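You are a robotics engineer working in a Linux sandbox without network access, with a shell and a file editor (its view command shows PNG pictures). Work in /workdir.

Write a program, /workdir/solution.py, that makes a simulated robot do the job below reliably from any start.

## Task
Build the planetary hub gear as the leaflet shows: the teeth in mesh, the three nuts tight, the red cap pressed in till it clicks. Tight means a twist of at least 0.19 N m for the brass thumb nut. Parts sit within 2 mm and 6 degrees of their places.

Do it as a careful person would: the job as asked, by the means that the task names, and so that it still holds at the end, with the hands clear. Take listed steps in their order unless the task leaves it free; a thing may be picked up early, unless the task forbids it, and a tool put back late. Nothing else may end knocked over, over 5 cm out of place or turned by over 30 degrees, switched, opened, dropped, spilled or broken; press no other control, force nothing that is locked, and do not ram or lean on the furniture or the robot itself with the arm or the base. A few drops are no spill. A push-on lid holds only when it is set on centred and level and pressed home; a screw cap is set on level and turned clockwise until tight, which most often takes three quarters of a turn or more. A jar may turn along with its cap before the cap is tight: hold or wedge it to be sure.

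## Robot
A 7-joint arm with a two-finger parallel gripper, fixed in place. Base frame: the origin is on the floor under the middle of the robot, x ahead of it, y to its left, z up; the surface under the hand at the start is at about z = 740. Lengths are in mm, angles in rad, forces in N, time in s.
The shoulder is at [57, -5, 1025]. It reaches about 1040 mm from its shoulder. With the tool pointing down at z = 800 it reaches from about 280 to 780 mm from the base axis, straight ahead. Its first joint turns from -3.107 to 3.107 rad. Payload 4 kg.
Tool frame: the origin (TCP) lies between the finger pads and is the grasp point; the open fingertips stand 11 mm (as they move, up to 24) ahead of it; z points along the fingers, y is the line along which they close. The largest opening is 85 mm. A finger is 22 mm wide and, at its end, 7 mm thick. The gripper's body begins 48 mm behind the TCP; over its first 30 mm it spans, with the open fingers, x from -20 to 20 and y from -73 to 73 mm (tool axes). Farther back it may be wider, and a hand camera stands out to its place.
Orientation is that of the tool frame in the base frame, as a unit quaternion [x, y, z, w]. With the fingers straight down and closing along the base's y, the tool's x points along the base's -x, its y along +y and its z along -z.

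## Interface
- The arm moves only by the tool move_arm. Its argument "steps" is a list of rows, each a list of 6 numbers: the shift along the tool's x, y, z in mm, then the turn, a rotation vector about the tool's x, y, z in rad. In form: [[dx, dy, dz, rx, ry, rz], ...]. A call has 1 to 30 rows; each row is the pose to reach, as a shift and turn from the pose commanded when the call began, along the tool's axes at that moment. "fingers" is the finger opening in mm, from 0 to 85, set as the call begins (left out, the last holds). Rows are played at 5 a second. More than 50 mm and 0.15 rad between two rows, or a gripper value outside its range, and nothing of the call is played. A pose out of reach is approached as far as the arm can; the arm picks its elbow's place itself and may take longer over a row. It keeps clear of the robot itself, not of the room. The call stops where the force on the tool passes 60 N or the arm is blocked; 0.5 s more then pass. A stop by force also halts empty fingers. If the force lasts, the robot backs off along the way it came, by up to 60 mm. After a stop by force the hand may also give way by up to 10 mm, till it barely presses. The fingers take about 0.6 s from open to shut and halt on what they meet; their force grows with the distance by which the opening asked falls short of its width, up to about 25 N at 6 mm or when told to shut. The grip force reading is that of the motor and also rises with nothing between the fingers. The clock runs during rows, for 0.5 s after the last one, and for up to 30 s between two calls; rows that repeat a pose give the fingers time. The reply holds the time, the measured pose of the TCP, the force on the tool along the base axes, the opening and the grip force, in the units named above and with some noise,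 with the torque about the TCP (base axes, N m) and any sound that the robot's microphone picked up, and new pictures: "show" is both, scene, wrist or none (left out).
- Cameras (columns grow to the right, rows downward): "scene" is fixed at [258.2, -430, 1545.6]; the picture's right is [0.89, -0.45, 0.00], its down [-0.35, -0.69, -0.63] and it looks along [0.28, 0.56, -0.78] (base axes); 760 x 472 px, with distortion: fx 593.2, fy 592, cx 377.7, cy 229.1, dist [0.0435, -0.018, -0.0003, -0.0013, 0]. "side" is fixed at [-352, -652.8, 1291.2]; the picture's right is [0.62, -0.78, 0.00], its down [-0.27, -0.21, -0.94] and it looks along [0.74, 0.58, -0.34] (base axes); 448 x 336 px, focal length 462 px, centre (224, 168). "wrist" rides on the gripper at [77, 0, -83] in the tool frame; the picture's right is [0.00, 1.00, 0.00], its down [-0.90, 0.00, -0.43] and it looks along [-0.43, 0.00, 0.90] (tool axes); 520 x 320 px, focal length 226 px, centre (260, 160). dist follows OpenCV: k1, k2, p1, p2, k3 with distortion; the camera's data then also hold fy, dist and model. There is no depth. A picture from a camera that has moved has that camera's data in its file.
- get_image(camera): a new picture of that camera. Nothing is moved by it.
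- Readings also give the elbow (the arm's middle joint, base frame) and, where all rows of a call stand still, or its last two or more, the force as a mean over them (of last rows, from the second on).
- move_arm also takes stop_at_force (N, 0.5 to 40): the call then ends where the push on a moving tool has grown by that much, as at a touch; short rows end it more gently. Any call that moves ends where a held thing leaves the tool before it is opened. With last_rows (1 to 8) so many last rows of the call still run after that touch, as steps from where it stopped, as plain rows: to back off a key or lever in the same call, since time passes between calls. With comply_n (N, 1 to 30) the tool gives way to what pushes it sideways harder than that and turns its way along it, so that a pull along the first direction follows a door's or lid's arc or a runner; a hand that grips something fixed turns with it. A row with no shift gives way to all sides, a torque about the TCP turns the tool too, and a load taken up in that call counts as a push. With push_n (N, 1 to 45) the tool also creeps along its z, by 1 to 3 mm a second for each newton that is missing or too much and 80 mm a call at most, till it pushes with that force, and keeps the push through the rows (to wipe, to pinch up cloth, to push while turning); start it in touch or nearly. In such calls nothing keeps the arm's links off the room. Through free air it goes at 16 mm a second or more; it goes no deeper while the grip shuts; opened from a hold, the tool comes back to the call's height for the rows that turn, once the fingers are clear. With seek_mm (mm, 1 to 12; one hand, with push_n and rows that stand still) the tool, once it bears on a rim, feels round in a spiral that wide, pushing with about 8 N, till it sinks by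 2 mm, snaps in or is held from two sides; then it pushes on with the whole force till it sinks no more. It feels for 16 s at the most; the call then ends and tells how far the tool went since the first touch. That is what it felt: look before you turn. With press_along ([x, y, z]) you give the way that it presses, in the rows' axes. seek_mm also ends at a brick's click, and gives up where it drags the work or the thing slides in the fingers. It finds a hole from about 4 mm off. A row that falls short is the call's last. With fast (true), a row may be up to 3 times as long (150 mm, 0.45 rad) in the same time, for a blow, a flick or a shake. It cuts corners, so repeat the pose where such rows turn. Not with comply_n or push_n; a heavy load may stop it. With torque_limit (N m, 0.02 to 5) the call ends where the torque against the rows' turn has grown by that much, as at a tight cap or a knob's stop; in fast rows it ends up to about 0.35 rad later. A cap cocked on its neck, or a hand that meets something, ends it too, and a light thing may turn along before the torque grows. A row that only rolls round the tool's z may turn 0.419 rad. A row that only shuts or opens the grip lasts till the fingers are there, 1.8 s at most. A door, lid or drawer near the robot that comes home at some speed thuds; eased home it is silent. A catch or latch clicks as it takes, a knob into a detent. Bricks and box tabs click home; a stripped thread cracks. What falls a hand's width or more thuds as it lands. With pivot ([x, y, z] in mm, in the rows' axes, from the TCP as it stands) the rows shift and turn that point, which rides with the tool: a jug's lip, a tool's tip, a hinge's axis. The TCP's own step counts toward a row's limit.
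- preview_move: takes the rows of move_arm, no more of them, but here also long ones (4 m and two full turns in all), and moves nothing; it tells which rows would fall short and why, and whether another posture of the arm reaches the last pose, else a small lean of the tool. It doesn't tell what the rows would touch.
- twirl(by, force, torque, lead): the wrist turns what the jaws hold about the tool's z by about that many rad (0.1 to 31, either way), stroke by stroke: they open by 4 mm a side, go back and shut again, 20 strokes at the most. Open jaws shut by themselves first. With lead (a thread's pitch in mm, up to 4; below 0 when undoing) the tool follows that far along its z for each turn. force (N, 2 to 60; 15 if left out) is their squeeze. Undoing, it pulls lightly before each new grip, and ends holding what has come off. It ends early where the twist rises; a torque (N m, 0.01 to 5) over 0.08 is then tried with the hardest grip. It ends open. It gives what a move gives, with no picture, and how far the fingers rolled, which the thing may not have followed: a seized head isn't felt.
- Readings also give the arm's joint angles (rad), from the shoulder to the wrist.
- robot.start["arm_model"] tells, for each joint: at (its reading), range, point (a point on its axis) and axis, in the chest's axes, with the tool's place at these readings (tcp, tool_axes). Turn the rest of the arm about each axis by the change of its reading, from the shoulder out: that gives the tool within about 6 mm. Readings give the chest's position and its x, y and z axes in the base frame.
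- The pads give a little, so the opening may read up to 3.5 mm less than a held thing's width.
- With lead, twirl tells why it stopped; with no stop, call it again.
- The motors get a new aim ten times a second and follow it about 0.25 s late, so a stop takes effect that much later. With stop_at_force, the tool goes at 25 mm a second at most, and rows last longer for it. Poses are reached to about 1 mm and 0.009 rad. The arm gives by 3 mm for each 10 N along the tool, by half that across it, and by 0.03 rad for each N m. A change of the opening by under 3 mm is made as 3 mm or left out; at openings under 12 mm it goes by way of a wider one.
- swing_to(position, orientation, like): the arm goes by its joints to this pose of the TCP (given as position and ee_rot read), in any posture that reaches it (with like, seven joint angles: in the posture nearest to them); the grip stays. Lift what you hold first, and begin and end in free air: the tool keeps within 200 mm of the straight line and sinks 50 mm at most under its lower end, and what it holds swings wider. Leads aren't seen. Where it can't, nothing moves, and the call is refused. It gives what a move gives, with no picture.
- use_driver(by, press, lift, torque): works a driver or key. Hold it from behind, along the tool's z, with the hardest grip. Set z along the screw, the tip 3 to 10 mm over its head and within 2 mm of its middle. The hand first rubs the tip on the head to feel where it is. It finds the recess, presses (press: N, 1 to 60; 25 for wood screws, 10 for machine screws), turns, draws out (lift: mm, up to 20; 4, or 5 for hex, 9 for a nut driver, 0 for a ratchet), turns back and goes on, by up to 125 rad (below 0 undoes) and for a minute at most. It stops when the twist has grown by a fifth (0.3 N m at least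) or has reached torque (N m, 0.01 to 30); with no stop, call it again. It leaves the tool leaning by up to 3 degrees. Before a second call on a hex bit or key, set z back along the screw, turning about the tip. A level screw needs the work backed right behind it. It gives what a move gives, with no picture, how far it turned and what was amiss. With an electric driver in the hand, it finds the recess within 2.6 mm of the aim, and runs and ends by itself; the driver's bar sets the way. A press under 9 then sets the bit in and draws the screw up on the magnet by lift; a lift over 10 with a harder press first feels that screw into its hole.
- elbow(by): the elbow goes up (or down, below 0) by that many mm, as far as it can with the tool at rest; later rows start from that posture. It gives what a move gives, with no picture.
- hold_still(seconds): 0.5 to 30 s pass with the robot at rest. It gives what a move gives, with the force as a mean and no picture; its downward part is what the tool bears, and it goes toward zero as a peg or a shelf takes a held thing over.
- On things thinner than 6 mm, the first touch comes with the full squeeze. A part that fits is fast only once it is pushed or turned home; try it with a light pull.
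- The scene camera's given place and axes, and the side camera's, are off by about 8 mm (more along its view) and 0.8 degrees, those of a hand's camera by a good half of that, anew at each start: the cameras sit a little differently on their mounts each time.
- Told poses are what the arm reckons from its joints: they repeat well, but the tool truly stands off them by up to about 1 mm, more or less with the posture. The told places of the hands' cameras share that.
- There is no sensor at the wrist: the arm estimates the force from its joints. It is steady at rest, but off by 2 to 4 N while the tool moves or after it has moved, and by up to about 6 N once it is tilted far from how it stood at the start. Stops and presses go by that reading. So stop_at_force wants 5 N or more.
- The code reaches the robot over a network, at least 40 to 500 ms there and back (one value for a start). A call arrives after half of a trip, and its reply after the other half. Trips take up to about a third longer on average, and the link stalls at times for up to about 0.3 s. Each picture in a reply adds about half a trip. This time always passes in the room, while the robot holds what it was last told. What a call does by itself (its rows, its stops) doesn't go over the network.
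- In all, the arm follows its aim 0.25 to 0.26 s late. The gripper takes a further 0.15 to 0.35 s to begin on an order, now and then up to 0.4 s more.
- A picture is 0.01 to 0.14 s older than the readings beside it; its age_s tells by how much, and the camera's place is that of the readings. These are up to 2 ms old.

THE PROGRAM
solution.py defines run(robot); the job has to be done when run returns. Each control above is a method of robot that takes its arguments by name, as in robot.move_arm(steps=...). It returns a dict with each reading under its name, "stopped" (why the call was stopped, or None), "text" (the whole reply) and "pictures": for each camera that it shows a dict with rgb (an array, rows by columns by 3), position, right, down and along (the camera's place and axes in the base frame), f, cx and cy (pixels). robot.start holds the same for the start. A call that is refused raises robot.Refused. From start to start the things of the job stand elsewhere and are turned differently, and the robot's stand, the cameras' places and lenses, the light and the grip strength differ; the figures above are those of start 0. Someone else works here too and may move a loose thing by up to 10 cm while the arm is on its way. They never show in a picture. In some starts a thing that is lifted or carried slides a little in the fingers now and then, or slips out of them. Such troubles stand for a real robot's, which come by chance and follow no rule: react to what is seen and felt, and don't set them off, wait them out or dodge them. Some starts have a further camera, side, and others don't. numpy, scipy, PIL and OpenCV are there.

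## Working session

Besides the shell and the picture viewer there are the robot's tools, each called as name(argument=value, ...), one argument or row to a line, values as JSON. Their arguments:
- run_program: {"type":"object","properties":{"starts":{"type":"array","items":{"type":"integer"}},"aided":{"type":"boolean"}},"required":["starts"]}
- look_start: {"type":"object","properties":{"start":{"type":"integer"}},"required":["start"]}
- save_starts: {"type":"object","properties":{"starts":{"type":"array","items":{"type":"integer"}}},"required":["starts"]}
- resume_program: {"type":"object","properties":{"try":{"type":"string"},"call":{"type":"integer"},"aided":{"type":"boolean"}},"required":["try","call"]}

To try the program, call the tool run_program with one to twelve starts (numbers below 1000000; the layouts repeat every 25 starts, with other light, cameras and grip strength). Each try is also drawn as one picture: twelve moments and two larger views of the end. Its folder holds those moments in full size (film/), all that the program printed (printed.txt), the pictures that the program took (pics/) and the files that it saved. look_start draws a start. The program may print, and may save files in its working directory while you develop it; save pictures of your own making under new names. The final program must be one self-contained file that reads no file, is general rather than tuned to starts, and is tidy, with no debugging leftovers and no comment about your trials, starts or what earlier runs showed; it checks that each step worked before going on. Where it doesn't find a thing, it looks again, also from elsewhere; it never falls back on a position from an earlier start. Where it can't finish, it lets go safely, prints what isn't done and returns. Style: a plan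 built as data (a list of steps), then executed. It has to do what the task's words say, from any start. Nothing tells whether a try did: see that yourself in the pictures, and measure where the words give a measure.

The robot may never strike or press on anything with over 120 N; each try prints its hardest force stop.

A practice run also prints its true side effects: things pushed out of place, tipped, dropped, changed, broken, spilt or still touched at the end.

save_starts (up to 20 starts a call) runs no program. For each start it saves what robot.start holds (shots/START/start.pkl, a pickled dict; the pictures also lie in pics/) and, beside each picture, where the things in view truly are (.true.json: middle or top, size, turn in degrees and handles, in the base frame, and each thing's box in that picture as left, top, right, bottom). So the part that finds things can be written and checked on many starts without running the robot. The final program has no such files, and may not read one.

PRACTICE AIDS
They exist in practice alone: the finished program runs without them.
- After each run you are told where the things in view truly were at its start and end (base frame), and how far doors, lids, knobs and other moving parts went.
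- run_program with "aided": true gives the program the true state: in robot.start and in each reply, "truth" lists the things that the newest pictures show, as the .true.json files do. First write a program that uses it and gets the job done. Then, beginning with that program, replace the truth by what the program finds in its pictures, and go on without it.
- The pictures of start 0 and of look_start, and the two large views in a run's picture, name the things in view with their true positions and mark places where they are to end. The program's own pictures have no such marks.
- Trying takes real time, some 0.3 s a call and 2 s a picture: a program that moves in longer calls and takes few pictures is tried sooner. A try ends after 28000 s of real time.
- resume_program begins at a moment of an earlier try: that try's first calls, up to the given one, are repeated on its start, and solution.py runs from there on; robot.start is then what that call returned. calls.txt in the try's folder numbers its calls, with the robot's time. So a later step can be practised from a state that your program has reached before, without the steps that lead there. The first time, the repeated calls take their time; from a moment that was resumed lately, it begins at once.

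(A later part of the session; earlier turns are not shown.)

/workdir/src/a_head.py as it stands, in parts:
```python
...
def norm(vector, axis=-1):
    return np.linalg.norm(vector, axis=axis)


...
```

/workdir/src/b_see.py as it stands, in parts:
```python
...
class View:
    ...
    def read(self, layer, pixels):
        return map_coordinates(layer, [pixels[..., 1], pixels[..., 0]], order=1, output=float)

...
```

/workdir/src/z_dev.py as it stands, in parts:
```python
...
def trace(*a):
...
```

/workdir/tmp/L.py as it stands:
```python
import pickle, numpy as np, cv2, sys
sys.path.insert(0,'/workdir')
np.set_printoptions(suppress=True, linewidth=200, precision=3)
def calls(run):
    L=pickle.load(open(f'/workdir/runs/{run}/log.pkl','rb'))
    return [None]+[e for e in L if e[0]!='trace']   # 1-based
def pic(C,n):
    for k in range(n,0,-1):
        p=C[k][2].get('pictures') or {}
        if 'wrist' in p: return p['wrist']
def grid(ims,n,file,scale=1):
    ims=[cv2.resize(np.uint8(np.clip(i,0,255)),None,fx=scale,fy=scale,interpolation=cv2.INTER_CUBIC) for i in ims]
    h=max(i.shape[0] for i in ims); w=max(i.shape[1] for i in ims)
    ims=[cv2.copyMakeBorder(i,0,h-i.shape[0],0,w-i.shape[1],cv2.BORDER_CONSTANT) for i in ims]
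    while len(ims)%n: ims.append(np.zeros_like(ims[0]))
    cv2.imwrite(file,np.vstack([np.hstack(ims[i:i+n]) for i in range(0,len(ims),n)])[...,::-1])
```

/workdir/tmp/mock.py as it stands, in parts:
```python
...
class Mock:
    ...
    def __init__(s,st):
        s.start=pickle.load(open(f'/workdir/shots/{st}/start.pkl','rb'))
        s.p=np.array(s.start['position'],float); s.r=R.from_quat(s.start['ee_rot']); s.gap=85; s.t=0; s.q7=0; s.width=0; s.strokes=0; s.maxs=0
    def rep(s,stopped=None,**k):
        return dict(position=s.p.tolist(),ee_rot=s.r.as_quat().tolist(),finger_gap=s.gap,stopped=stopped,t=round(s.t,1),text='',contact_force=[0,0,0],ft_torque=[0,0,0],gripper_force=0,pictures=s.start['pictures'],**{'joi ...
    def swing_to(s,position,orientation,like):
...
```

```bash
cd /workdir; cat > tmp/a1.py <<'E'
from L import *
import sys
for s in (1,2,3,4,5,6,7,8,10,13,16,18):
    C=calls(f'010_start{s}')
    tr=open(f'/workdir/runs/010_start{s}/trace.txt').read().split('\n')
    for l in tr:
        if 'grip ring' in l:
            n=int(l[1:l.index(']')]); print(s,l)
            for k in range(n,min(n+6,len(C))):
                r=C[k][2]
                t=[x for x in r.get('truth',[]) if 'ring' in x.get('name','')]
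                print('   ',k,C[k][0],r['position'],r['finger_gap'],r['gripper_force'],r['contact_force'],r['ft_torque'],[(x['centre'],x.get('tilt')) for x in t], (r['stopped'] or '')[:40])
            break
E
cd tmp; python3 a1.py
```

```text
1 [39] grip ring [-3.09 54.95 31.59] 12.8 21.7 [-1.7, -0.9, 0.2] 0.27 0.15
    39 move_arm [679.5, 456.5, 771.5] 12.8 21.7 [-1.7, -0.9, 0.2] [-0.06, 0.22, -0.13] [([722.0, 421.0, 749.0], 0)] 
    40 move_arm [679.7, 456.8, 789.7] 12.8 21.5 [0.6, 0.3, -4.9] [0.11, 0.5, -0.07] [([722.0, 421.0, 763.0], 5)] 
    41 move_arm [651.2, 444.8, 838.0] 0.0 17.4 [-0.8, 0.3, -1.2] [-0.02, 0.0, -0.02] [([718.0, 424.0, 749.0], 0)] stopped in row 4: the held thing left th
    42 move_arm [678.7, 456.3, 784.2] 0.0 17.3 [-0.9, -2.5, 2.8] [0.1, 0.15, -0.08] [([718.0, 424.0, 749.0], 0)] 
    43 move_arm [678.7, 456.3, 784.2] 0.0 17.6 [-0.9, -2.2, 3.3] [0.06, 0.15, -0.06] [([718.0, 424.0, 749.0], 0)] 
    44 move_arm [679.5, 457.0, 784.1] 0.0 17.7 [-1.3, -2.8, 5.8] [0.13, 0.14, -0.05] [([718.0, 424.0, 749.0], 0)] 
2 [39] grip ring [-0.53 55.36 30.82] 12.0 21.7 [-0.7, 0.4, 1.3] 0.79 0.0
    39 move_arm [687.5, 358.7, 770.6] 12.0 21.7 [-0.7, 0.4, 1.3] [0.06, 0.15, 0.1] [([740.0, 342.0, 749.0], 0)] 
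    40 move_arm [686.8, 357.7, 788.0] 13.2 21.7 [-1.4, 1.2, -2.9] [0.06, 0.32, 0.1] [([739.0, 342.0, 758.0], 8)] 
    41 move_arm [669.0, 346.0, 836.3] 0.0 17.6 [0.6, 0.0, 0.0] [0.11, 0.42, -0.2] [([728.0, 338.0, 749.0], 0)] stopped in row 4: the held thing left th
    42 move_arm [687.8, 358.9, 782.2] 0.0 17.9 [-0.5, -0.1, 6.0] [0.24, 0.04, -0.2] [([728.0, 338.0, 749.0], 0)] 
    43 move_arm [676.9, 353.3, 828.3] 0.0 17.2 [0.7, 1.0, 0.4] [0.05, 0.3, -0.21] [([728.0, 338.0, 749.0], 0)] 
    44 move_arm [510.4, 258.3, 979.7] 20.0 0.1 [0.4, 1.8, 0.2] [0.02, 0.2, -0.18] [([728.0, 338.0, 749.0], 0)] 
3 [39] grip ring [ 0.24 56.11 30.  ] 11.6 44.8 [0.8, 2.0, 1.6] 0.25 0.0
    39 move_arm [611.3, 447.9, 769.3] 11.6 44.8 [0.8, 2.0, 1.6] [-0.23, 0.38, 0.1] [([655.0, 413.0, 749.0], 0)] 
    40 move_arm [611.4, 448.2, 786.4] 11.6 44.6 [0.2, 0.3, -4.2] [0.14, 0.11, -0.15] [([655.0, 414.0, 766.0], 0)] 
    41 move_arm [592.9, 262.6, 835.4] 11.6 45.0 [0.7, 0.0, -4.9] [0.07, 0.05, 0.05] [([576.0, 210.0, 815.0], 1)] 
    42 move_arm [593.1, 263.1, 834.7] 11.6 45.1 [0.3, 0.0, -4.8] [0.28, -0.11, 0.01] [([576.0, 211.0, 814.0], 1)] 
    43 move_arm [682.8, 286.8, 790.8] 11.6 45.1 [0.7, 1.4, -3.4] [0.13, -0.1, 0.01] [([665.0, 235.0, 770.0], 1)] 
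    44 move_arm [683.5, 287.8, 784.0] 11.6 44.5 [1.5, 1.0, -1.2] [0.08, 0.16, 0.17] [([666.0, 235.0, 764.0], 0)] stopped in row 8: the force on the tool 
4 [40] grip ring [ 1.05 55.59 30.66] 11.5 30.2 [0.4, -1.4, 0.0] 1.29 0.0
    40 move_arm [595.9, 490.3, 770.5] 11.5 30.2 [0.4, -1.4, 0.0] [-0.1, -0.02, -0.22] [([645.0, 516.0, 749.0], 0)] 
    41 move_arm [594.0, 490.0, 786.7] 11.5 29.9 [-0.3, -0.1, -5.9] [-0.33, 0.22, -0.06] [([643.0, 516.0, 764.0], 2)] 
    42 move_arm [595.5, 490.4, 787.8] 11.5 29.8 [-1.1, 0.9, -5.6] [-0.45, 0.08, -0.01] [([644.0, 517.0, 765.0], 1)] 
    43 move_arm [539.6, 234.7, 836.2] 11.5 29.7 [0.3, 0.0, -4.0] [0.07, 0.23, -0.08] [([572.0, 189.0, 814.0], 2)] 
    44 move_arm [539.6, 234.9, 836.4] 11.5 29.6 [0.2, 0.0, -4.0] [0.06, 0.22, -0.08] [([572.0, 189.0, 814.0], 2)] 
    45 move_arm [572.9, 320.9, 792.0] 11.5 29.8 [0.3, -0.5, -5.0] [0.12, 0.22, -0.07] [([605.0, 275.0, 769.0], 2)] 
5 [39] grip ring [  0.14 -55.16  30.73] 11.7 36.7 [1.6, 0.1, 1.5] 0.01 0.0
    39 move_arm [672.1, 235.2, 770.2] 11.7 36.7 [1.6, 0.1, 1.5] [-0.14, 0.21, -0.07] [([647.0, 284.0, 749.0], 0)] 
    40 move_arm [673.1, 234.7, 787.5] 11.7 37.4 [0.5, 0.2, -6.0] [-0.19, -0.23, -0.1] [([648.0, 283.0, 766.0], 1)] 
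    41 move_arm [539.9, 90.5, 836.7] 11.7 37.2 [0.9, 0.7, -3.2] [-0.29, 0.0, 0.05] [([517.0, 140.0, 816.0], 1)] 
    42 move_arm [539.9, 90.8, 836.2] 11.7 36.9 [0.8, 0.4, -3.3] [-0.25, -0.05, 0.07] [([517.0, 141.0, 815.0], 1)] 
    43 move_arm [630.6, 69.8, 791.6] 11.7 36.7 [0.7, 0.3, -3.4] [-0.23, -0.11, -0.02] [([608.0, 120.0, 770.0], 1)] 
    44 move_arm [631.3, 70.1, 782.3] 11.7 36.8 [0.5, -0.5, -2.1] [0.12, -0.18, -0.01] [([608.0, 120.0, 762.0], 0)] 
6 [39] grip ring [ -0.54 -55.94  30.5 ] 11.5 20.0 [1.5, 1.1, -1.1] 0.01 0.0
    39 move_arm [704.8, 308.0, 769.8] 11.5 20.0 [1.5, 1.1, -1.1] [0.16, 0.44, -0.2] [([677.0, 356.0, 749.0], 0)] 
    40 move_arm [704.6, 307.9, 787.8] 12.3 19.6 [0.6, -0.3, -6.7] [-0.1, 0.03, 0.22] [([677.0, 354.0, 758.0], 9)] 
    41 move_arm [656.3, 282.2, 835.8] 0.0 16.7 [1.5, 0.1, -2.8] [0.05, 0.54, 0.08] [([663.0, 345.0, 749.0], 0)] stopped in row 6: the held thing left th
    42 move_arm [705.1, 308.9, 781.9] 0.0 10.1 [-0.7, -2.3, 5.0] [0.35, 0.36, 0.05] [([663.0, 345.0, 749.0], 0)] 
    43 move_arm [705.1, 309.0, 781.9] 0.0 9.7 [-0.7, -2.3, 4.8] [0.36, 0.36, 0.05] [([663.0, 345.0, 749.0], 0)] 
    44 move_arm [704.9, 308.9, 781.9] 0.0 11.1 [-0.1, -0.4, 4.2] [0.02, 0.16, 0.13] [([663.0, 345.0, 749.0], 0)] 
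7 [46] grip ring [ -8.65 -56.12  31.47] 12.4 23.0 [-1.4, -0.7, -1.1] -0.01 0.44999999999999996
    46 move_arm [760.0, 468.5, 772.1] 12.4 23.0 [-1.4, -0.7, -1.1] [-0.04, -0.23, 0.05] [([731.0, 518.0, 749.0], 0)] 
    47 move_arm [760.0, 468.8, 789.7] 12.8 23.2 [-1.0, -1.6, -5.8] [-0.03, -0.25, 0.04] [([734.0, 519.0, 758.0], 9)] 
    48 move_arm [699.6, 465.3, 836.8] 0.0 18.6 [-1.6, -0.4, -2.2] [-0.01, -0.54, -0.01] [([717.0, 522.0, 749.0], 0)] stopped in row 5: the held thing left th
    49 move_arm [759.9, 468.5, 782.1] 0.0 18.4 [-1.0, -1.4, -0.3] [-0.15, -0.34, -0.16] [([717.0, 522.0, 749.0], 0)] 
    50 move_arm [760.1, 468.5, 830.6] 0.0 19.3 [-0.9, -0.6, -1.5] [0.08, -0.21, -0.08] [([716.0, 522.0, 749.0], 0)] 
    51 move_arm [491.9, 289.7, 979.7] 20.0 0.0 [-1.0, 0.8, -1.6] [-0.16, -0.33, -0.24] [([716.0, 522.0, 749.0], 0)] 
8 [39] grip ring [-0.23 55.41 30.61] 12.4 37.8 [-1.2, -0.2, 0.2] 0.79 0.0
    39 move_arm [622.6, 439.8, 770.2] 12.4 37.8 [-1.2, -0.2, 0.2] [0.03, -0.22, 0.06] [([677.0, 430.0, 749.0], 0)] 
    40 move_arm [623.0, 440.1, 788.4] 12.4 38.1 [0.2, -1.7, -4.4] [0.21, 0.47, -0.04] [([677.0, 430.0, 767.0], 0)] 
    41 move_arm [516.4, 207.2, 836.2] 12.4 37.3 [0.7, 0.3, -4.9] [0.28, 0.44, -0.14] [([542.0, 158.0, 815.0], 1)] 
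    42 move_arm [516.8, 207.0, 836.2] 12.4 37.9 [0.5, -0.9, -4.8] [0.45, 0.34, -0.12] [([543.0, 157.0, 815.0], 1)] 
    43 move_arm [555.5, 292.1, 791.6] 12.4 37.6 [-0.7, -0.5, -4.6] [0.39, 0.11, -0.08] [([581.0, 243.0, 770.0], 1)] 
    44 move_arm [555.7, 292.4, 782.5] 12.4 37.8 [-0.2, -1.1, -1.8] [0.17, -0.02, -0.1] [([582.0, 243.0, 762.0], 0)] 
10 [39] grip ring [ 0.13 55.55 30.38] 12.4 20.8 [-2.3, -2.1, 0.9] 1.04 0.0
    39 move_arm [632.2, 428.9, 770.1] 12.4 20.8 [-2.3, -2.1, 0.9] [0.36, -0.21, -0.08] [([688.0, 434.0, 749.0], 0)] 
    40 move_arm [631.9, 428.7, 787.9] 12.4 20.8 [-0.4, -1.8, -5.9] [0.19, 0.09, 0.07] [([687.0, 435.0, 766.0], 2)] 
    41 move_arm [553.7, 107.8, 837.8] 1.5 3.0 [-2.9, -1.5, -1.1] [0.28, -0.3, -0.03] [([596.0, 86.0, 775.0], 26)] 
    42 move_arm [554.0, 107.6, 836.7] 0.0 16.8 [-0.4, -1.4, -0.5] [0.31, -0.09, 0.02] [([593.0, 84.0, 758.0], 8)] stopped in row 1: the held thing left th
    43 move_arm [553.0, 106.7, 836.5] 0.0 17.3 [-0.7, -1.2, -0.6] [0.3, -0.12, 0.05] [([593.0, 84.0, 758.0], 8)] 
    44 move_arm [553.8, 107.5, 980.6] 20.1 0.0 [-1.5, -1.2, -1.3] [0.23, -0.4, -0.05] [([593.0, 84.0, 758.0], 8)] 
13 [48] grip ring [ -8.99 -55.64  32.16] 12.3 22.2 [1.5, 0.9, -2.1] 0.0 0.44999999999999996
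    48 move_arm [817.3, 393.8, 773.0] 12.3 22.2 [1.5, 0.9, -2.1] [-0.27, -0.11, 0.11] [([794.0, 445.0, 749.0], 0)] 
    49 move_arm [816.0, 393.1, 782.7] 12.0 21.9 [1.8, 0.6, -8.0] [-0.03, -0.09, 0.06] [([796.0, 446.0, 754.0], 4)] 
    50 move_arm [818.5, 393.6, 793.1] 12.3 21.6 [1.2, 1.2, -8.5] [-0.12, -0.17, 0.03] [([798.0, 445.0, 759.0], 9)] 
    51 move_arm [816.9, 394.2, 790.0] 12.0 21.9 [1.4, 0.6, -7.1] [-0.07, -0.09, 0.08] [([796.0, 446.0, 757.0], 8)] 
    52 move_arm [739.8, 350.6, 837.8] 0.0 17.6 [1.3, 1.7, -2.7] [-0.05, 0.0, -0.04] [([773.0, 425.0, 749.0], 0)] stopped in row 6: the held thing left th
    53 move_arm [817.5, 393.9, 785.4] 0.0 18.0 [-1.1, -0.6, 1.1] [0.1, -0.06, 0.11] [([773.0, 425.0, 749.0], 0)] 
16 [39] grip ring [ -0.17 -55.69  30.75] 12.1 32.7 [0.7, 1.7, 0.6] -0.02 0.0
    39 move_arm [485.8, 412.8, 770.2] 12.1 32.7 [0.7, 1.7, 0.6] [-0.29, 0.27, -0.01] [([444.0, 450.0, 750.0], 0)] 
    40 move_arm [485.4, 412.8, 787.8] 12.1 32.5 [1.3, -0.2, -4.6] [-0.18, 0.04, 0.05] [([444.0, 450.0, 766.0], 1)] 
    41 move_arm [473.0, 89.7, 836.1] 12.1 32.4 [1.0, -0.1, -4.9] [-0.21, 0.18, -0.01] [([455.0, 143.0, 815.0], 1)] 
    42 move_arm [473.1, 90.1, 835.9] 12.1 33.5 [0.7, -0.3, -5.5] [-0.19, 0.08, -0.1] [([455.0, 143.0, 815.0], 1)] 
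    43 move_arm [561.7, 61.5, 791.9] 12.4 32.7 [0.8, 0.3, -3.1] [-0.31, -0.05, 0.15] [([544.0, 114.0, 770.0], 1)] 
    44 move_arm [561.8, 61.4, 782.3] 12.1 32.8 [0.2, -0.1, -0.9] [-0.1, -0.14, 0.18] [([544.0, 114.0, 761.0], 0)] 
18 [48] grip ring [-0.13 55.55 30.23] 11.5 28.7 [0.8, 1.0, 0.6] 0.52 0.0
    48 move_arm [605.2, 472.2, 770.0] 11.5 28.7 [0.8, 1.0, 0.6] [0.02, 0.27, 0.1] [([656.0, 449.0, 749.0], 0)] 
    49 move_arm [604.9, 471.9, 787.8] 11.5 28.7 [0.3, 0.8, -5.5] [0.03, 0.45, 0.1] [([655.0, 449.0, 765.0], 1)] 
    50 move_arm [593.4, 304.0, 836.1] 11.5 28.8 [1.3, 0.4, -5.4] [0.13, 0.32, 0.02] [([575.0, 252.0, 814.0], 2)] 
    51 move_arm [593.6, 304.2, 835.8] 11.5 29.2 [1.8, -0.2, -5.9] [0.29, 0.32, -0.07] [([575.0, 252.0, 813.0], 2)] 
    52 move_arm [682.1, 333.1, 794.0] 11.5 29.0 [0.7, -0.2, -5.7] [0.32, 0.01, 0.02] [([663.0, 281.0, 771.0], 2)] 
    53 move_arm [682.3, 333.1, 782.8] 11.5 28.8 [0.0, 0.9, -0.7] [0.07, -0.07, 0.21] [([663.0, 281.0, 762.0], 0)] 
```

```bash
cd /workdir; for s in 3 4 18; do echo == $s; grep -v -E "calib|inhand|\] carrier \[|seat |stock" runs/010_start$s/trace.txt | tail -14 | cut -c1-900; done
```

```text
== 3
[214] measure sun [513.41 128.21   0.02] [ 6.5 -3.9] 0.35 0.22
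[216] measure sun [513.93 127.75  -0.03] [ 7.  -4.4] 0.42 0.21
[218] measure sun [506.46  81.18  -0.06] [ 8.2 -7.3] 0.46 0.22
[220] measure sun [506.67  82.53  -0.07] [ 8.4 -5.9] 0.15 0.24
[242] measure sun [ 686.91 -113.32    0.01] [-0.2  0.1] 1.0 0.84
[245] grip sun [ 0.19 -0.33 40.6 ] 18.5 45.2 [0.9, 4.1, 1.1] -0.0 0.0
[248] planetphase -13.1 0.91
[248] planetphase -14.5 0.91
[248] planetphase 7.6 0.84
[250] lowered sun 13.4 [-0.08  0.28] [1.5, 0.5, 1.9]
[253] lowered sun 13.3 [0.42 0.38] [1.4, 5.3, 1.7]
[256] lowered sun 13.3 [-0.48  0.48] [0.6, 2.4, 4.9]
[259] lowered sun 13.0 [0.42 0.48] [1.8, 3.4, 2.7]
== 4
[211] STEP cover 0 t 417.1 cpu 9.3
[213] measure cover [703.72 678.28   0.87] [-0.2 -0.3] 0.99 1.0
[216] grip cover [-14.95  -0.33  28.56] 36.1 29.7 [-0.4, -0.3, -0.5] 0.0 0.75
[218] reaim [ -2.7  -2.8 -17.7] 0.031 [1.2, -0.7, -4.8]
[219] STOPPED stopped in row 2: the arm was blocked; the commanded pose is now the measured one
[219] TROUBLE a move ended early (stopped in row 2: the arm was blocked; the commanded pose is now the measured one)
[221] reaim [-1.7 -2.6 -8.9] 0.015 [-0.7, -0.6, -4.1]
[223] reaim [-1.4 -0.5 -6.6] 0.016 [-0.9, -1.4, -4.1]
[224] STOPPED stopped in row 1: the arm was blocked; the commanded pose is now the measured one
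[224] TROUBLE a move ended early (stopped in row 1: the arm was blocked; the commanded pose is now the measured one)
[226] reaim [-1.8 -2.  -9.7] 0.014 [-1.3, -0.8, -4.1]
[228] reaim [-1.1 -1.4 -7.2] 0.018 [-0.6, -0.6, -4.4]
[229] STOPPED stopped in row 1: the arm was blocked; the commanded pose is now the measured one
[229] TROUBLE a move ended early (stopped in row 1: the arm was blocked; the commanded pose is now the measured one)
== 18
[223] STEP pin 2 t 354.3 cpu 19.7
[244] measure pin [447.42 352.88   0.  ] [-7.5  7.6] 0.2 1.0
[246] measure pin [454.16 349.38   0.  ] [-0.7  4.1] 0.15 1.0
[248] measure pin [465.89 386.72   0.  ] [-3.5 -0.1] 0.3 1.0
[250] measure pin [470.   387.98   0.  ] [0.6 1.2] 0.15 1.0
[252] measure pin [485.99 423.8    0.  ] [ 2.1 -4.6] 0.2 1.0
[254] measure pin [485.1 429.2   0. ] [1.3 0.8] 0.2 1.0
[275] measure pin [454.53 341.38  -0.  ] [ 0. -4.] 0.15 1.0
[277] measure pin [450.14 338.27   0.  ] [-4.4 -7.1] 0.2 1.0
[279] measure pin [465.73 387.3    0.  ] [-3.3  0.4] 0.25 1.0
[281] measure pin [477.32 385.39   0.  ] [ 8.3 -1.5] 0.15 1.0
[283] measure pin [481.37 426.4    0.  ] [-2.2 -2. ] 0.2 1.0
[285] measure pin [488.15 427.01   0.  ] [ 4.6 -1.4] 0.15 1.0
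[285] TROUBLE no pin was found
```

```bash
cd /workdir; for s in 2 7 8 16; do echo == $s; grep -E "TROUBLE|STOPPED|SOUND|LOST|seek|nuttop|tighten|on stud|pull|stroke True|grip nut|press|captop|STEP nut" runs/010_start$s/trace.txt | cut -c1-130; done; python3 - <<'E'
import sys; sys.path.insert(0,'/workdir/tmp')
from L import *
C=calls('006_start0')
for k in range(1,len(C)):
    if C[k][0]=='twirl': print(k,C[k][1],C[k][2]['t'],C[k][2]['text'].split('\n')[0][:300], '|', C[k][2]['text'].split('chest axes')[-1][60:400])
E
```

```text
== 2
[41] STOPPED stopped in row 4: the held thing left the tool; the commanded pose is now the measured one
[41] TROUBLE a move ended early (stopped in row 4: the held thing left the tool; the commanded pose is now the measured one)
[42] TROUBLE the ring slipped out of the fingers
[72] seek [439.4 218.8 784.1] [-3.6, 3.8, 1.1] 
[75] seek [439.2 219.2 780.8] [-4.2, 6.4, 4.2] , 1.0]]
[126] seek [486.9 155.9 794.3] [1.0, -3.8, 10.8] , 1.0]]
[273] STEP nut 0 t 583.7 cpu 12.4
[278] grip nut [-0.17 -0.15 38.3 ] 24.8 21.4 [0.2, 1.2, 2.2] -0.0 0.0
[283] on stud 54.0 -3.0 3.0
[286] pull True 53.6 0.0 [-1.1, 0.3, 1.2]
[290] stroke True 1.43 [-0.2  0.3 63. ] 24.0 4.3 -0.17 [-2.0, 0.5, 0.9]
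[296] tighten False 0.699 -0.06 -0.03 -0.06
[302] tighten True 0.101 -0.26 -0.03 0.0
[308] tighten False 0.699 -0.04 0.04 0.02
[310] nuttop 75.4
[312] STEP nut 1 t 672.2 cpu 12.8
[317] grip nut [ 0.22  0.03 38.8 ] 24.4 22.0 [-0.2, 2.3, 0.0] -0.0 0.0
[322] on stud 54.2 -3.0 3.0
[325] pull True 53.8 0.0 [1.2, 1.4, 0.9]
[331] stroke True 0.41 [-1.   0.3 62. ] 24.0 4.5 -0.01 [-0.6, 2.0, 0.3]
[337] tighten False 0.699 0.01 -0.09 -0.09
[343] tighten False 0.699 0.12 -0.17 -0.18
[349] tighten False 0.699 0.05 0.04 0.01
[351] nuttop 74.8
[353] STEP nut 2 t 777.0 cpu 13.4
[358] grip nut [ 0.72 -0.28 37.5 ] 24.4 21.8 [-0.6, 0.3, 2.9] 0.0 0.0
[363] on stud 54.2 -3.0 3.0
[366] pull True 53.7 0.0 [0.8, 4.9, 1.8]
[376] stroke True 3.05 [-0.7 -0.4 63.3] 24.0 4.3 0.0 [-1.2, -0.6, 1.7]
[382] tighten True 0.456 -0.12 0.17 0.17
[388] tighten False 0.699 -0.01 0.13 0.15
[394] tighten False 0.699 0.02 -0.02 -0.01
[396] nuttop 72.5
[419] seek [455.5 166.2 828.8] [3.9, 4.8, 8.5] 
[427] captop 73.2 []
[428] SOUND snap
[428] press 16 72.0 ['snap', 'snap']
== 7
[48] STOPPED stopped in row 5: the held thing left the tool; the commanded pose is now the measured one
[48] TROUBLE a move ended early (stopped in row 5: the held thing left the tool; the commanded pose is now the measured one)
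[49] TROUBLE the ring slipped out of the fingers
[301] STOPPED stopped in row 7: the held thing left the tool; the commanded pose is now the measured one
[301] TROUBLE a move ended early (stopped in row 7: the held thing left the tool; the commanded pose is now the measured one)
[302] TROUBLE the cover slipped out of the fingers
[335] STEP nut 0 t 570.4 cpu 16.0
[340] grip nut [-0.41 -0.01 38.  ] 24.8 22.9 [1.2, 0.1, -1.1] -0.0 0.0
[341] STOPPED stopped in row 5: the held thing left the tool; the commanded pose is now the measured one
[341] TROUBLE a move ended early (stopped in row 5: the held thing left the tool; the commanded pose is now the measured one)
[342] TROUBLE the nut slipped out of the fingers
[342] STEP nut 0 t 581.4 cpu 16.1
[347] grip nut [ 0.29  0.29 38.1 ] 24.8 23.0 [0.9, 0.5, 0.3] -0.0 0.0
[349] STOPPED stopped in row 5: the held thing left the tool; the commanded pose is now the measured one
[349] TROUBLE a move ended early (stopped in row 5: the held thing left the tool; the commanded pose is now the measured one)
== 8
[233] STEP nut 0 t 428.8 cpu 9.9
[238] grip nut [-0.1   0.06 38.1 ] 24.8 38.1 [1.3, 0.2, 1.2] 0.0 0.0
[243] on stud 54.4 -3.0 3.0
[246] pull True 53.1 0.0 [-1.8, -2.6, 0.3]
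[250] stroke True 1.18 [ 0.7 -0.8 62.5] 24.8 16.9 -0.17 [0.4, -1.2, -0.1]
[256] tighten False 0.699 -0.07 -0.19 -0.17
[262] tighten False 0.699 -0.08 -0.12 -0.05
[268] tighten False 0.699 -0.15 -0.11 -0.11
[270] nuttop 75.3
[272] STEP nut 1 t 510.3 cpu 10.4
[277] grip nut [-4.49  0.07 39.28] 24.8 38.3 [1.7, -1.9, 1.8] 0.52 0.15
[287] grip nut [-0.44  0.06 38.  ] 24.8 37.8 [0.3, -1.2, -0.1] -0.0 0.0
[292] on stud 54.4 -3.0 3.0
[295] pull True 53.1 0.0 [0.6, -3.1, -0.4]
[299] stroke True 0.43 [ 0.  -0.2 63.6] 24.5 17.5 -0.23 [0.4, -3.5, 0.4]
[305] tighten False 0.699 -0.01 -0.12 -0.23
[311] tighten True 0.474 -0.3 -0.09 -0.06
[317] tighten True 0.443 -0.3 0.06 0.03
[319] nuttop 75.1
[321] STEP nut 2 t 609.8 cpu 11.0
[326] grip nut [-9.29 -0.66 39.84] 24.8 38.5 [2.5, -1.2, 1.9] 0.0 0.3
[336] grip nut [-0.19  0.19 38.2 ] 24.8 37.7 [0.3, -0.9, 1.3] -0.0 0.0
[343] on stud 56.0 -3.0 3.0
[346] pull True 54.0 0.0 [0.6, -2.3, -0.7]
[350] stroke True 5.66 [-0.8 -1.5 61.8] 24.8 17.4 -0.15 [0.5, -3.3, 0.2]
[356] tighten False 0.699 -0.17 -0.22 -0.23
[362] tighten False 0.699 -0.29 -0.35 -0.39
[368] tighten False 0.699 -0.13 -0.2 -0.17
[370] nuttop 75.5
[383] STOPPED stopped in row 1: it sank and bears again, or is held from two sides; the commanded pose is now the measured one
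[383] seek [578.8 243.8 830.8] [0.6, -0.2, 2.3] d in row 1: it sank and bears again, or is held from two sides; the commanded pose
[386] SOUND snap
[386] STOPPED stopped in row 1: it sank and bears again, or is held from two sides; the commanded pose is now the measured one
[386] seek [578.1 245.4 827.1] [1.5, 0.3, -0.6]  snap | stopped in row 1: it sank and bears again, or is held from two sides; the 
[393] captop 72.7 ['snap']
[394] press 16 72.6 ['snap']
== 16
[91] seek [555.5  82.8 796.8] [-1.3, -1.0, 6.9] 
[246] STEP nut 0 t 418.8 cpu 9.8
[251] grip nut [-3.98  0.13 39.14] 23.9 33.0 [1.6, -1.0, 0.7] -0.0 0.15
[261] grip nut [ 0.11 -0.16 38.1 ] 23.9 32.8 [1.2, -0.7, 0.6] 0.0 0.0
[266] on stud 54.2 -3.0 3.0
[269] pull True 53.7 0.0 [-3.2, -2.6, -0.8]
[273] stroke True 1.69 [-0.4 -1.1 62.6] 24.8 18.2 0.0 [0.7, -0.7, 1.5]
[279] tighten False 0.699 0.11 -0.1 -0.11
[285] tighten False 0.699 0.04 0.07 0.06
[291] tighten False 0.699 0.18 0.19 0.16
[293] nuttop 75.2
[295] STEP nut 1 t 511.6 cpu 10.3
[300] grip nut [-4.62  0.01 39.25] 24.8 33.0 [1.0, -0.6, 1.0] 0.0 0.15
[302] STOPPED stopped in row 4: the held thing left the tool; the commanded pose is now the measured one
[302] TROUBLE a move ended early (stopped in row 4: the held thing left the tool; the commanded pose is now the measured one)
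[303] TROUBLE the nut slipped out of the fingers
[303] STEP nut 1 t 524.1 cpu 10.5
[308] grip nut [ 0.17 -0.13 38.2 ] 24.8 33.1 [2.2, 0.5, 1.1] -0.0 0.0
[313] on stud 54.4 -3.0 3.0
[316] pull True 53.7 0.0 [1.1, -0.5, 0.5]
[320] stroke True 0.86 [ 0.7 -1.4 63. ] 23.9 18.2 -0.07 [0.9, -1.2, -0.8]
[326] tighten True 0.648 -0.05 0.05 0.08
[332] tighten False 0.699 -0.02 0.02 -0.01
[338] tighten False 0.699 0.04 0.01 -0.02
[340] nuttop 75.3
[342] STEP nut 2 t 606.8 cpu 10.9
[370] grip nut [-4.45 -0.14 39.18] 13.7 32.7 [1.8, -0.6, 1.3] 0.01 0.15
[371] TROUBLE the fingers missed the nut
[371] STEP nut 2 t 651.3 cpu 11.7
[376] grip nut [-4.81  0.98 39.52] 13.7 32.7 [1.4, -1.3, -0.8] 0.0 0.15
[377] TROUBLE the fingers missed the nut
[377] STEP nut 2 t 660.1 cpu 11.8
[382] grip nut [-4.8  -0.51 39.73] 13.7 32.4 [1.6, 0.0, 0.4] -0.0 0.15
[383] TROUBLE the fingers missed the nut
305 {'by': 31, 'force': 20, 'torque': 0.3, 'lead': 1.0} 531.0 t: 531.0 | s rolled: 16.057
strokes: 6
306 {'by': 31, 'force': 20, 'torque': 0.3, 'lead': 1.0} 604.8 t: 604.8 | s rolled: 15.708
strokes: 6
307 {'by': 31, 'force': 20, 'torque': 0.3, 'lead': 1.0} 645.6 t: 645.6 | s rolled: 5.812
strokes: 4
stopped: the twist at the wrist rose to the torque asked for
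326 {'by': 31, 'force': 20, 'torque': 0.3, 'lead': 1.0} 735.0 t: 735.0 | s rolled: 16.406
strokes: 6
327 {'by': 31, 'force': 20, 'torque': 0.3, 'lead': 1.0} 807.3 t: 807.3 | s rolled: 15.708
strokes: 6
328 {'by': 31, 'force': 20, 'torque': 0.3, 'lead': 1.0} 854.8 t: 854.8 | s rolled: 5.62
strokes: 5
stopped: the twist at the wrist rose to the torque asked for
349 {'by': 31, 'force': 20, 'torque': 0.3, 'lead': 1.0} 944.6 t: 944.6 | s rolled: 16.232
strokes: 6
350 {'by': 31, 'force': 20, 'torque': 0.3, 'lead': 1.0} 1016.9 t: 1016.9 | s rolled: 15.708
strokes: 6
351 {'by': 31, 'force': 20, 'torque': 0.3, 'lead': 1.0} 1093.0 t: 1093.0 | s rolled: 10.612
strokes: 7
```

```bash
cd /workdir; cat > tmp/a2.py <<'E'
from L import *
import sys
def show(run,a,b,name):
    C=calls(run)
    for k in range(a,min(b+1,len(C))):
        r=C[k][2]
        t=[x for x in r.get('truth',[]) if name in x.get('name','')]
        kw={a:b for a,b in C[k][1].items() if a!='steps'}
        print('  ',k,C[k][0][:5],C[k][1].get('steps',[0])[0],kw,r['t'],r['position'],r['finger_gap'],r['gripper_force'],r['contact_force'],[([int(v) for v in x['centre']],x.get('tilt')) for x in t], (r['stopped'] or '')[:40], r.get('heard') or '')
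if __name__=='__main__': show(sys.argv[1],int(sys.argv[2]),int(sys.argv[3]),sys.argv[4])
E
cd tmp; python3 a2.py 010_start7 299 303 cover;python3 a2.py 010_start7 339 352 nut; grep -n -E "STEP|TROUBLE|STOPPED" ../runs/010_start18/trace.txt | cut -c1-120; python3 a2.py 010_start16 299 303 nut;  python3 a2.py 010_start16 368 372 nut
```

```text
   299 move_ 1 {'show': 'wrist', 'fingers': 0} 512.5 [389.6, 529.5, 769.2] 34.8 22.7 [1.0, -0.5, -0.2] [([389, 531, 749], 0)]  
   300 move_ 5 {} 514.1 [390.1, 529.9, 787.5] 34.8 23.2 [-0.3, 0.1, -4.8] [([390, 531, 767], 0)]  
   301 move_ 11 {} 515.9 [475.9, 420.0, 841.0] 0.0 18.6 [-1.3, 1.5, -1.7] [([437, 474, 749], 0)] stopped in row 7: the held thing left th 
   302 move_ 8 {} 518.1 [389.7, 529.6, 779.2] 0.0 18.8 [1.2, -1.9, 0.1] [([437, 474, 749], 0)]  
   303 move_ 3 {} 519.3 [390.2, 529.4, 835.9] 0.0 19.3 [1.0, 0.3, -1.8] [([437, 474, 749], 0)]  
   339 move_ 4 {'stop_at_force': 8.0} 576.8 [472.6, 359.1, 777.8] 34.0 0.0 [1.5, 0.8, 0.0] [([472, 359, 751], 0), ([526, 396, 751], 0)]  
   340 move_ 1 {'show': 'wrist', 'fingers': 0} 578.0 [472.5, 359.1, 777.8] 24.8 22.9 [1.2, 0.1, -1.1] [([472, 359, 751], 0), ([526, 396, 751], 0)]  
   341 move_ 5 {} 579.4 [472.6, 359.4, 795.7] 0.0 18.5 [-0.4, 1.1, -0.9] [([471, 359, 751], 0), ([526, 396, 751], 0)] stopped in row 5: the held thing left th 
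   342 move_ 7 {} 581.4 [472.3, 359.3, 787.6] 0.0 18.6 [-0.1, 0.0, 0.3] [([471, 359, 751], 0), ([526, 396, 751], 0)]  
   343 move_ 7 {'fingers': 34.3} 583.3 [484.5, 360.1, 805.9] 34.8 0.1 [-0.1, 0.3, -0.8] [([471, 359, 751], 0), ([526, 396, 751], 0)]  
   344 move_ 1 {'show': 'wrist'} 584.1 [484.5, 360.1, 805.9] 34.8 0.0 [-0.1, 0.1, -0.6] [([471, 359, 751], 0), ([526, 396, 751], 0)]  
   345 move_ 5 {} 585.7 [526.4, 396.7, 789.4] 34.8 0.1 [0.7, 0.7, -0.6] [([471, 359, 751], 0), ([526, 396, 751], 0)]  
   346 move_ 4 {'stop_at_force': 8.0} 587.1 [525.7, 396.2, 777.8] 34.8 0.0 [0.9, 0.5, 0.0] [([471, 359, 751], 0), ([526, 396, 751], 0)]  
   347 move_ 1 {'show': 'wrist', 'fingers': 0} 588.3 [525.7, 396.2, 777.9] 24.8 23.0 [0.9, 0.5, 0.3] [([471, 359, 751], 0), ([525, 397, 751], 0)]  
   348 move_ 5 {} 589.9 [526.4, 396.0, 796.3] 24.8 23.0 [0.8, 0.3, -2.1] [([471, 359, 751], 0), ([526, 397, 769], 0)]  
   349 move_ 7 {} 591.2 [544.0, 348.8, 864.6] 0.0 18.0 [-0.4, 0.1, -1.7] [([470, 360, 751], 1), ([487, 340, 757], 106)] stopped in row 5: the held thing left th 
1:[0] STEP carrier 0 t 0.0 cpu 0.6
9:[43] STEP ring 0 t 83.4 cpu 6.2
20:[61] STEP pin 0 t 119.6 cpu 6.6
29:[75] STEP pin 1 t 141.4 cpu 6.9
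33:[82] STOPPED stopped in row 7: the held thing left the tool; the commanded pose is now the measured one
34:[82] TROUBLE a move ended early (stopped in row 7: the held thing left the tool; the commanded pose is now the measur
35:[83] TROUBLE the pin slipped out of the fingers
36:[83] STEP pin 1 t 154.7 cpu 7.0
45:[97] STEP pin 2 t 175.2 cpu 7.2
60:[159] TROUBLE no pin was found
61:[159] STEP pin 2 t 263.9 cpu 13.5
77:[223] TROUBLE no pin was found
78:[223] STEP pin 2 t 354.3 cpu 19.7
93:[285] TROUBLE no pin was found
   299 move_ 4 {'stop_at_force': 8.0} 518.5 [778.7, -232.0, 779.0] 34.7 0.1 [0.9, -0.6, 0.7] [([532, 149, 804], 0), ([780, -232, 751], 0)]  
   300 move_ 1 {'show': 'wrist', 'fingers': 0} 519.6 [778.7, -231.9, 779.1] 24.8 33.0 [1.0, -0.6, 1.0] [([532, 149, 804], 0), ([780, -232, 751], 0)]  
   301 move_ 5 {} 521.2 [778.1, -231.7, 798.0] 24.8 32.6 [1.2, -1.4, -1.1] [([532, 149, 804], 0), ([779, -232, 770], 0)]  
   302 move_ 11 {} 522.5 [772.6, -227.3, 864.1] 0.0 26.6 [1.9, -0.6, -1.5] [([532, 149, 804], 0), ([775, -179, 754], 168)] stopped in row 4: the held thing left th 
   303 move_ 5 {} 524.1 [778.8, -231.9, 789.3] 0.0 26.4 [0.9, -0.8, 1.8] [([532, 149, 804], 0), ([776, -177, 751], 180)]  
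   368 move_ 5 {} 647.6 [776.1, -176.3, 791.6] 34.7 0.1 [2.5, -1.2, 1.3] [([532, 149, 804], 0), ([776, -177, 751], 180)]  
   369 move_ 4 {'stop_at_force': 8.0} 649.0 [775.6, -176.7, 778.8] 34.4 0.1 [1.9, 0.1, 1.3] [([532, 149, 804], 0), ([776, -177, 751], 180)]  
   370 move_ 1 {'show': 'wrist', 'fingers': 0} 650.1 [775.5, -176.9, 779.0] 13.7 32.7 [1.8, -0.6, 1.3] [([532, 149, 804], 0), ([776, -177, 751], 180)]  
   371 move_ 1 {'fingers': 34.3} 651.3 [775.5, -176.9, 779.0] 34.4 0.1 [2.0, -0.5, 1.3] []  
   372 move_ 8 {'fingers': 34.3} 653.6 [731.9, -166.5, 806.1] 34.4 0.2 [1.5, 0.1, 0.7] []  
```

```bash
cd /workdir; cat > tmp/a3.py <<'E'
from L import *
import glob,os,re
from scipy.spatial.transform import Rotation as R
for run in sorted(glob.glob('/workdir/runs/0*')):
    run=os.path.basename(run)
    if not os.path.exists(f'/workdir/runs/{run}/log.pkl'): print(run,'nolog'); continue
    try: C=calls(run)
    except Exception as e: print(run,e); continue
    left=[k for k in range(1,len(C)) if 'left the tool' in (C[k][2].get('stopped') or '')]
    print(run,len(C),left, max(c[2].get('gripper_force',0) for c in C[1:]))
    if not run.startswith('010'): continue
    for l in open(f'/workdir/runs/{run}/trace.txt'):
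        m=re.match(r'\[(\d+)\] grip (\w+)',l)
        if not m: continue
        n=int(m[1]); out=[]; ref=None
        for k in range(n,min(n+5,len(C))):
            r=C[k][2]
            if r['finger_gap']<3 or 'stop_at_force' in C[k][1] or C[k][1].get('fingers',0)>0: break
            A=R.from_quat(r['ee_rot']).as_matrix(); p=np.array(r['position'])
            t=[x for x in r.get('truth',[]) if m[2] in x['name']]
            if not t: continue
            x=min(t,key=lambda x:np.linalg.norm(np.array(x['centre'])-p))
            o=A.T@(np.array(x['centre'])-p)
            if ref is None: ref=o
            out.append((k,(o-ref).round(1).tolist(),x.get('tilt')))
        if m[2]!='ring' and any(np.abs(o[1]).max()>1.6 or (o[2] or 0)>2 for o in out): print('    ',m[2],out[1:])
E
cd tmp; python3 a3.py
```

```text
Traceback (most recent call last):
  File "/workdir/tmp/a3.py", line 9, in <module>
    left=[k for k in range(1,len(C)) if 'left the tool' in (C[k][2].get('stopped') or '')]
                                                            ~~~~^^^
IndexError: tuple index out of range
```

```bash
cd /workdir/tmp; sed -i "s/    left=\[k for/    if any(len(c)<3 or not isinstance(c[2],dict) for c in C[1:]): print(run,'old'); continue\n    left=[k for/" a3.py; python3 a3.py; grep -l "left the tool" ../runs/00*/printed.txt ../runs/00*/calls.txt; head -5 ../runs/010_start7/calls.txt
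```

```text
002_start0 old
003_start0 47 [] 0
004_start0 35 [] 0
004_start1 29 [] 0
004_start13 29 [] 0
004_start18 29 [] 0
004_start3 29 [] 0
004_start7 29 [] 0
005_start0 148 [] 25.7
005_start16 155 [] 33.3
005_start9 173 [] 42.7
006_start0 367 [] 25.8
006_start16 299 [] 33.6
006_start9 245 [] 42.5
007_start0 39 [] 25.3
008_start0 23 [] 25.6
009_start0 78 [] 25.5
010_start1 54 [41] 21.7
010_start10 89 [42] 20.8
010_start13 65 [52] 22.2
010_start16 384 [302] 33.7
     nut [(309, [-0.5, 0.3, 17.4], 180), (310, [71.9, 171.4, 32.0], 0), (311, [71.9, 171.2, 32.4], 0), (312, [16.2, 172.1, 5.6], 0)]
     nut []
     nut []
     nut []
010_start18 286 [82] 29.4
010_start2 432 [41] 22.6
     nut [(359, [-0.3, 0.1, 17.1], 0), (360, [274.0, 260.8, 85.0], 0), (361, [273.6, 260.2, 84.9], 0), (362, [240.8, 320.1, 59.1], 0)]
010_start3 260 [] 45.7
010_start4 230 [] 30.6
010_start5 445 [] 37.8
     nut [(391, [-0.4, -0.1, 18.2], 0), (392, [161.2, 314.6, 84.9], 0), (393, [161.3, 314.3, 84.5], 0), (394, [107.0, 314.1, 57.5], 0)]
010_start6 54 [41] 20.0
010_start7 350 [48, 301, 341, 349] 23.6
     pin [(103, [0.4, 0.5, 0.4], 0), (104, [0.3, 0.9, 0.1], 9)]
010_start8 398 [] 38.8
     nut [(327, [-4.6, 0.5, 18.0], 0), (328, [91.1, -93.5, 43.2], 0)]
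     nut [(337, [-0.2, -0.6, 18.0], 0), (338, [208.8, 408.5, 86.0], 0), (339, [208.6, 408.2, 86.1], 0), (340, [208.6, 408.2, 86.2], 0)]
1 1.3 s move_arm
2 2.6 s move_arm
3 9.4 s swing_to
4 10.2 s move_arm
5 10.9 s move_arm
```

```bash
cd /workdir; grep -c LOST runs/010*/trace.txt | tr '\n' ' '; grep -E "ringphase|lowered (planet|sun)|planetphase|seat ring" runs/010_start{3,2,4,7,8,16}/trace.txt | sed 's/runs.010_start//; s/.trace.txt//' | awk '{printf "%s %s %s %s %s; ", $1,$2,$3,$4,($2=="lowered"?"":$5)} /lowered sun/{print ""}'; cd tmp; python3 - <<'E'
from L import *
C=calls('010_start3'); D=calls('010_start18'); E=calls('010_start16')
grid([pic(C,248)['rgb'],pic(D,97)['rgb'],pic(E,367)['rgb'],pic(E,370)['rgb']],2,'/workdir/tmp/g.png',2)
E
python3 a2.py 010_start18 79 84 pin
```

```text
runs/010_start1/trace.txt:0 runs/010_start10/trace.txt:0 runs/010_start13/trace.txt:0 runs/010_start16/trace.txt:0 runs/010_start18/trace.txt:0 runs/010_start2/trace.txt:0 runs/010_start3/trace.txt:0 runs/010_start4/trace.txt:0 runs/010_start5/trace.txt:0 runs/010_start6/trace.txt:0 runs/010_start7/trace.txt:0 runs/010_start8/trace.txt:0 3:[57] seat ring 0 [0.82; 3:[173] ringphase 0.94 0.81 ; 3:[176] lowered planet -0.3 ; 3:[188] ringphase 0.7 0.95 ; 3:[191] lowered planet -0.1 ; 3:[203] ringphase 1.05 0.79 ; 3:[205] lowered planet 12.7 ; 3:[208] lowered planet 0.3 ; 3:[248] planetphase -13.1 0.91 ; 3:[248] planetphase -14.5 0.91 ; 3:[248] planetphase 7.6 0.84 ; 3:[250] lowered sun 13.4 ; 
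3:[253] lowered sun 13.3 ; 
3:[256] lowered sun 13.3 ; 
3:[259] lowered sun 13.0 ; 
2:[87] seat ring 0 [; 2:[198] ringphase -2.69 0.74 ; 2:[201] lowered planet -0.2 ; 2:[213] ringphase -2.44 0.85 ; 2:[216] lowered planet -0.0 ; 2:[228] ringphase -2.81 0.76 ; 2:[231] lowered planet -0.0 ; 2:[243] planetphase 12.5 0.87 ; 2:[243] planetphase 11.9 0.91 ; 2:[243] planetphase 12.7 0.72 ; 2:[245] lowered sun -0.1 ; 
4:[54] seat ring 0 [0.18; 4:[160] ringphase 1.95 0.86 ; 4:[163] lowered planet -0.4 ; 4:[175] ringphase 1.92 0.86 ; 4:[178] lowered planet -0.5 ; 4:[190] ringphase 1.84 0.9 ; 4:[193] lowered planet -0.4 ; 4:[205] planetphase -11.2 0.85 ; 4:[205] planetphase -11.6 0.91 ; 4:[205] planetphase -11.3 0.95 ; 4:[207] lowered sun 0.2 ; 
7:[97] seat ring 0 [-0.5; 7:[213] ringphase -1.85 0.84 ; 7:[216] lowered planet -0.3 ; 7:[228] ringphase -2.06 0.89 ; 7:[231] lowered planet -0.1 ; 7:[253] ringphase -1.73 0.8 ; 7:[256] lowered planet -0.2 ; 7:[278] planetphase 10.8 0.94 ; 7:[278] planetphase 12.1 0.97 ; 7:[278] planetphase 10.4 0.87 ; 7:[280] lowered sun -0.2 ; 
8:[52] seat ring 0 [-0.14; 8:[158] ringphase 1.05 0.87 ; 8:[161] lowered planet -0.2 ; 8:[183] ringphase 0.77 0.87 ; 8:[186] lowered planet 0.0 ; 8:[198] ringphase 1.09 0.79 ; 8:[201] lowered planet -0.2 ; 8:[213] planetphase 2.8 0.92 ; 8:[213] planetphase 2.8 0.95 ; 8:[213] planetphase 2.3 0.85 ; 8:[215] lowered sun -0.3 ; 
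16:[52] seat ring 0 [0.92; 16:[161] ringphase -2.88 0.76 ; 16:[164] lowered planet -0.0 ; 16:[176] ringphase -3.04 0.89 ; 16:[179] lowered planet -0.1 ; 16:[191] ringphase -3.4 0.79 ; 16:[194] lowered planet -0.2 ; 16:[216] planetphase 3.1 0.89 ; 16:[216] planetphase 7.3 0.92 ; 16:[216] planetphase 2.7 0.96 ; 16:[218] lowered sun -0.4 ; 
   79 move_ 6 {'stop_at_force': 8.0} 147.6 [469.3, 386.9, 798.5] 19.6 0.1 [1.0, 1.0, 0.5] [([484, 428, 766], 0), ([469, 386, 766], 0), ([675, 312, 765], 0)]  
   80 move_ 1 {'show': 'wrist', 'fingers': 0} 148.8 [469.3, 386.9, 798.5] 10.1 29.3 [1.1, 0.9, 0.6] [([484, 428, 766], 0), ([469, 387, 766], 1), ([675, 312, 765], 0)]  
   81 move_ 5 {} 150.4 [470.0, 387.0, 817.2] 10.1 28.7 [-0.5, 0.0, -1.8] [([484, 428, 766], 0), ([470, 387, 785], 1), ([675, 312, 765], 0)]  
   82 move_ 7 {} 152.7 [578.1, 257.2, 860.8] 0.0 24.0 [-0.1, 0.3, -0.4] [([484, 428, 766], 0), ([581, 246, 745], 90), ([675, 312, 765], 0)] stopped in row 7: the held thing left th 
   83 move_ 7 {} 154.7 [468.8, 386.1, 814.6] 0.0 23.8 [0.5, 1.2, 1.0] [([484, 428, 766], 0), ([581, 246, 745], 90), ([675, 312, 765], 0)]  
   84 move_ 4 {'fingers': 20} 156.0 [443.9, 389.8, 832.4] 19.9 0.0 [2.5, 0.9, 0.0] [([484, 428, 766], 0), ([581, 246, 745], 90), ([675, 312, 765], 0)]  
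```

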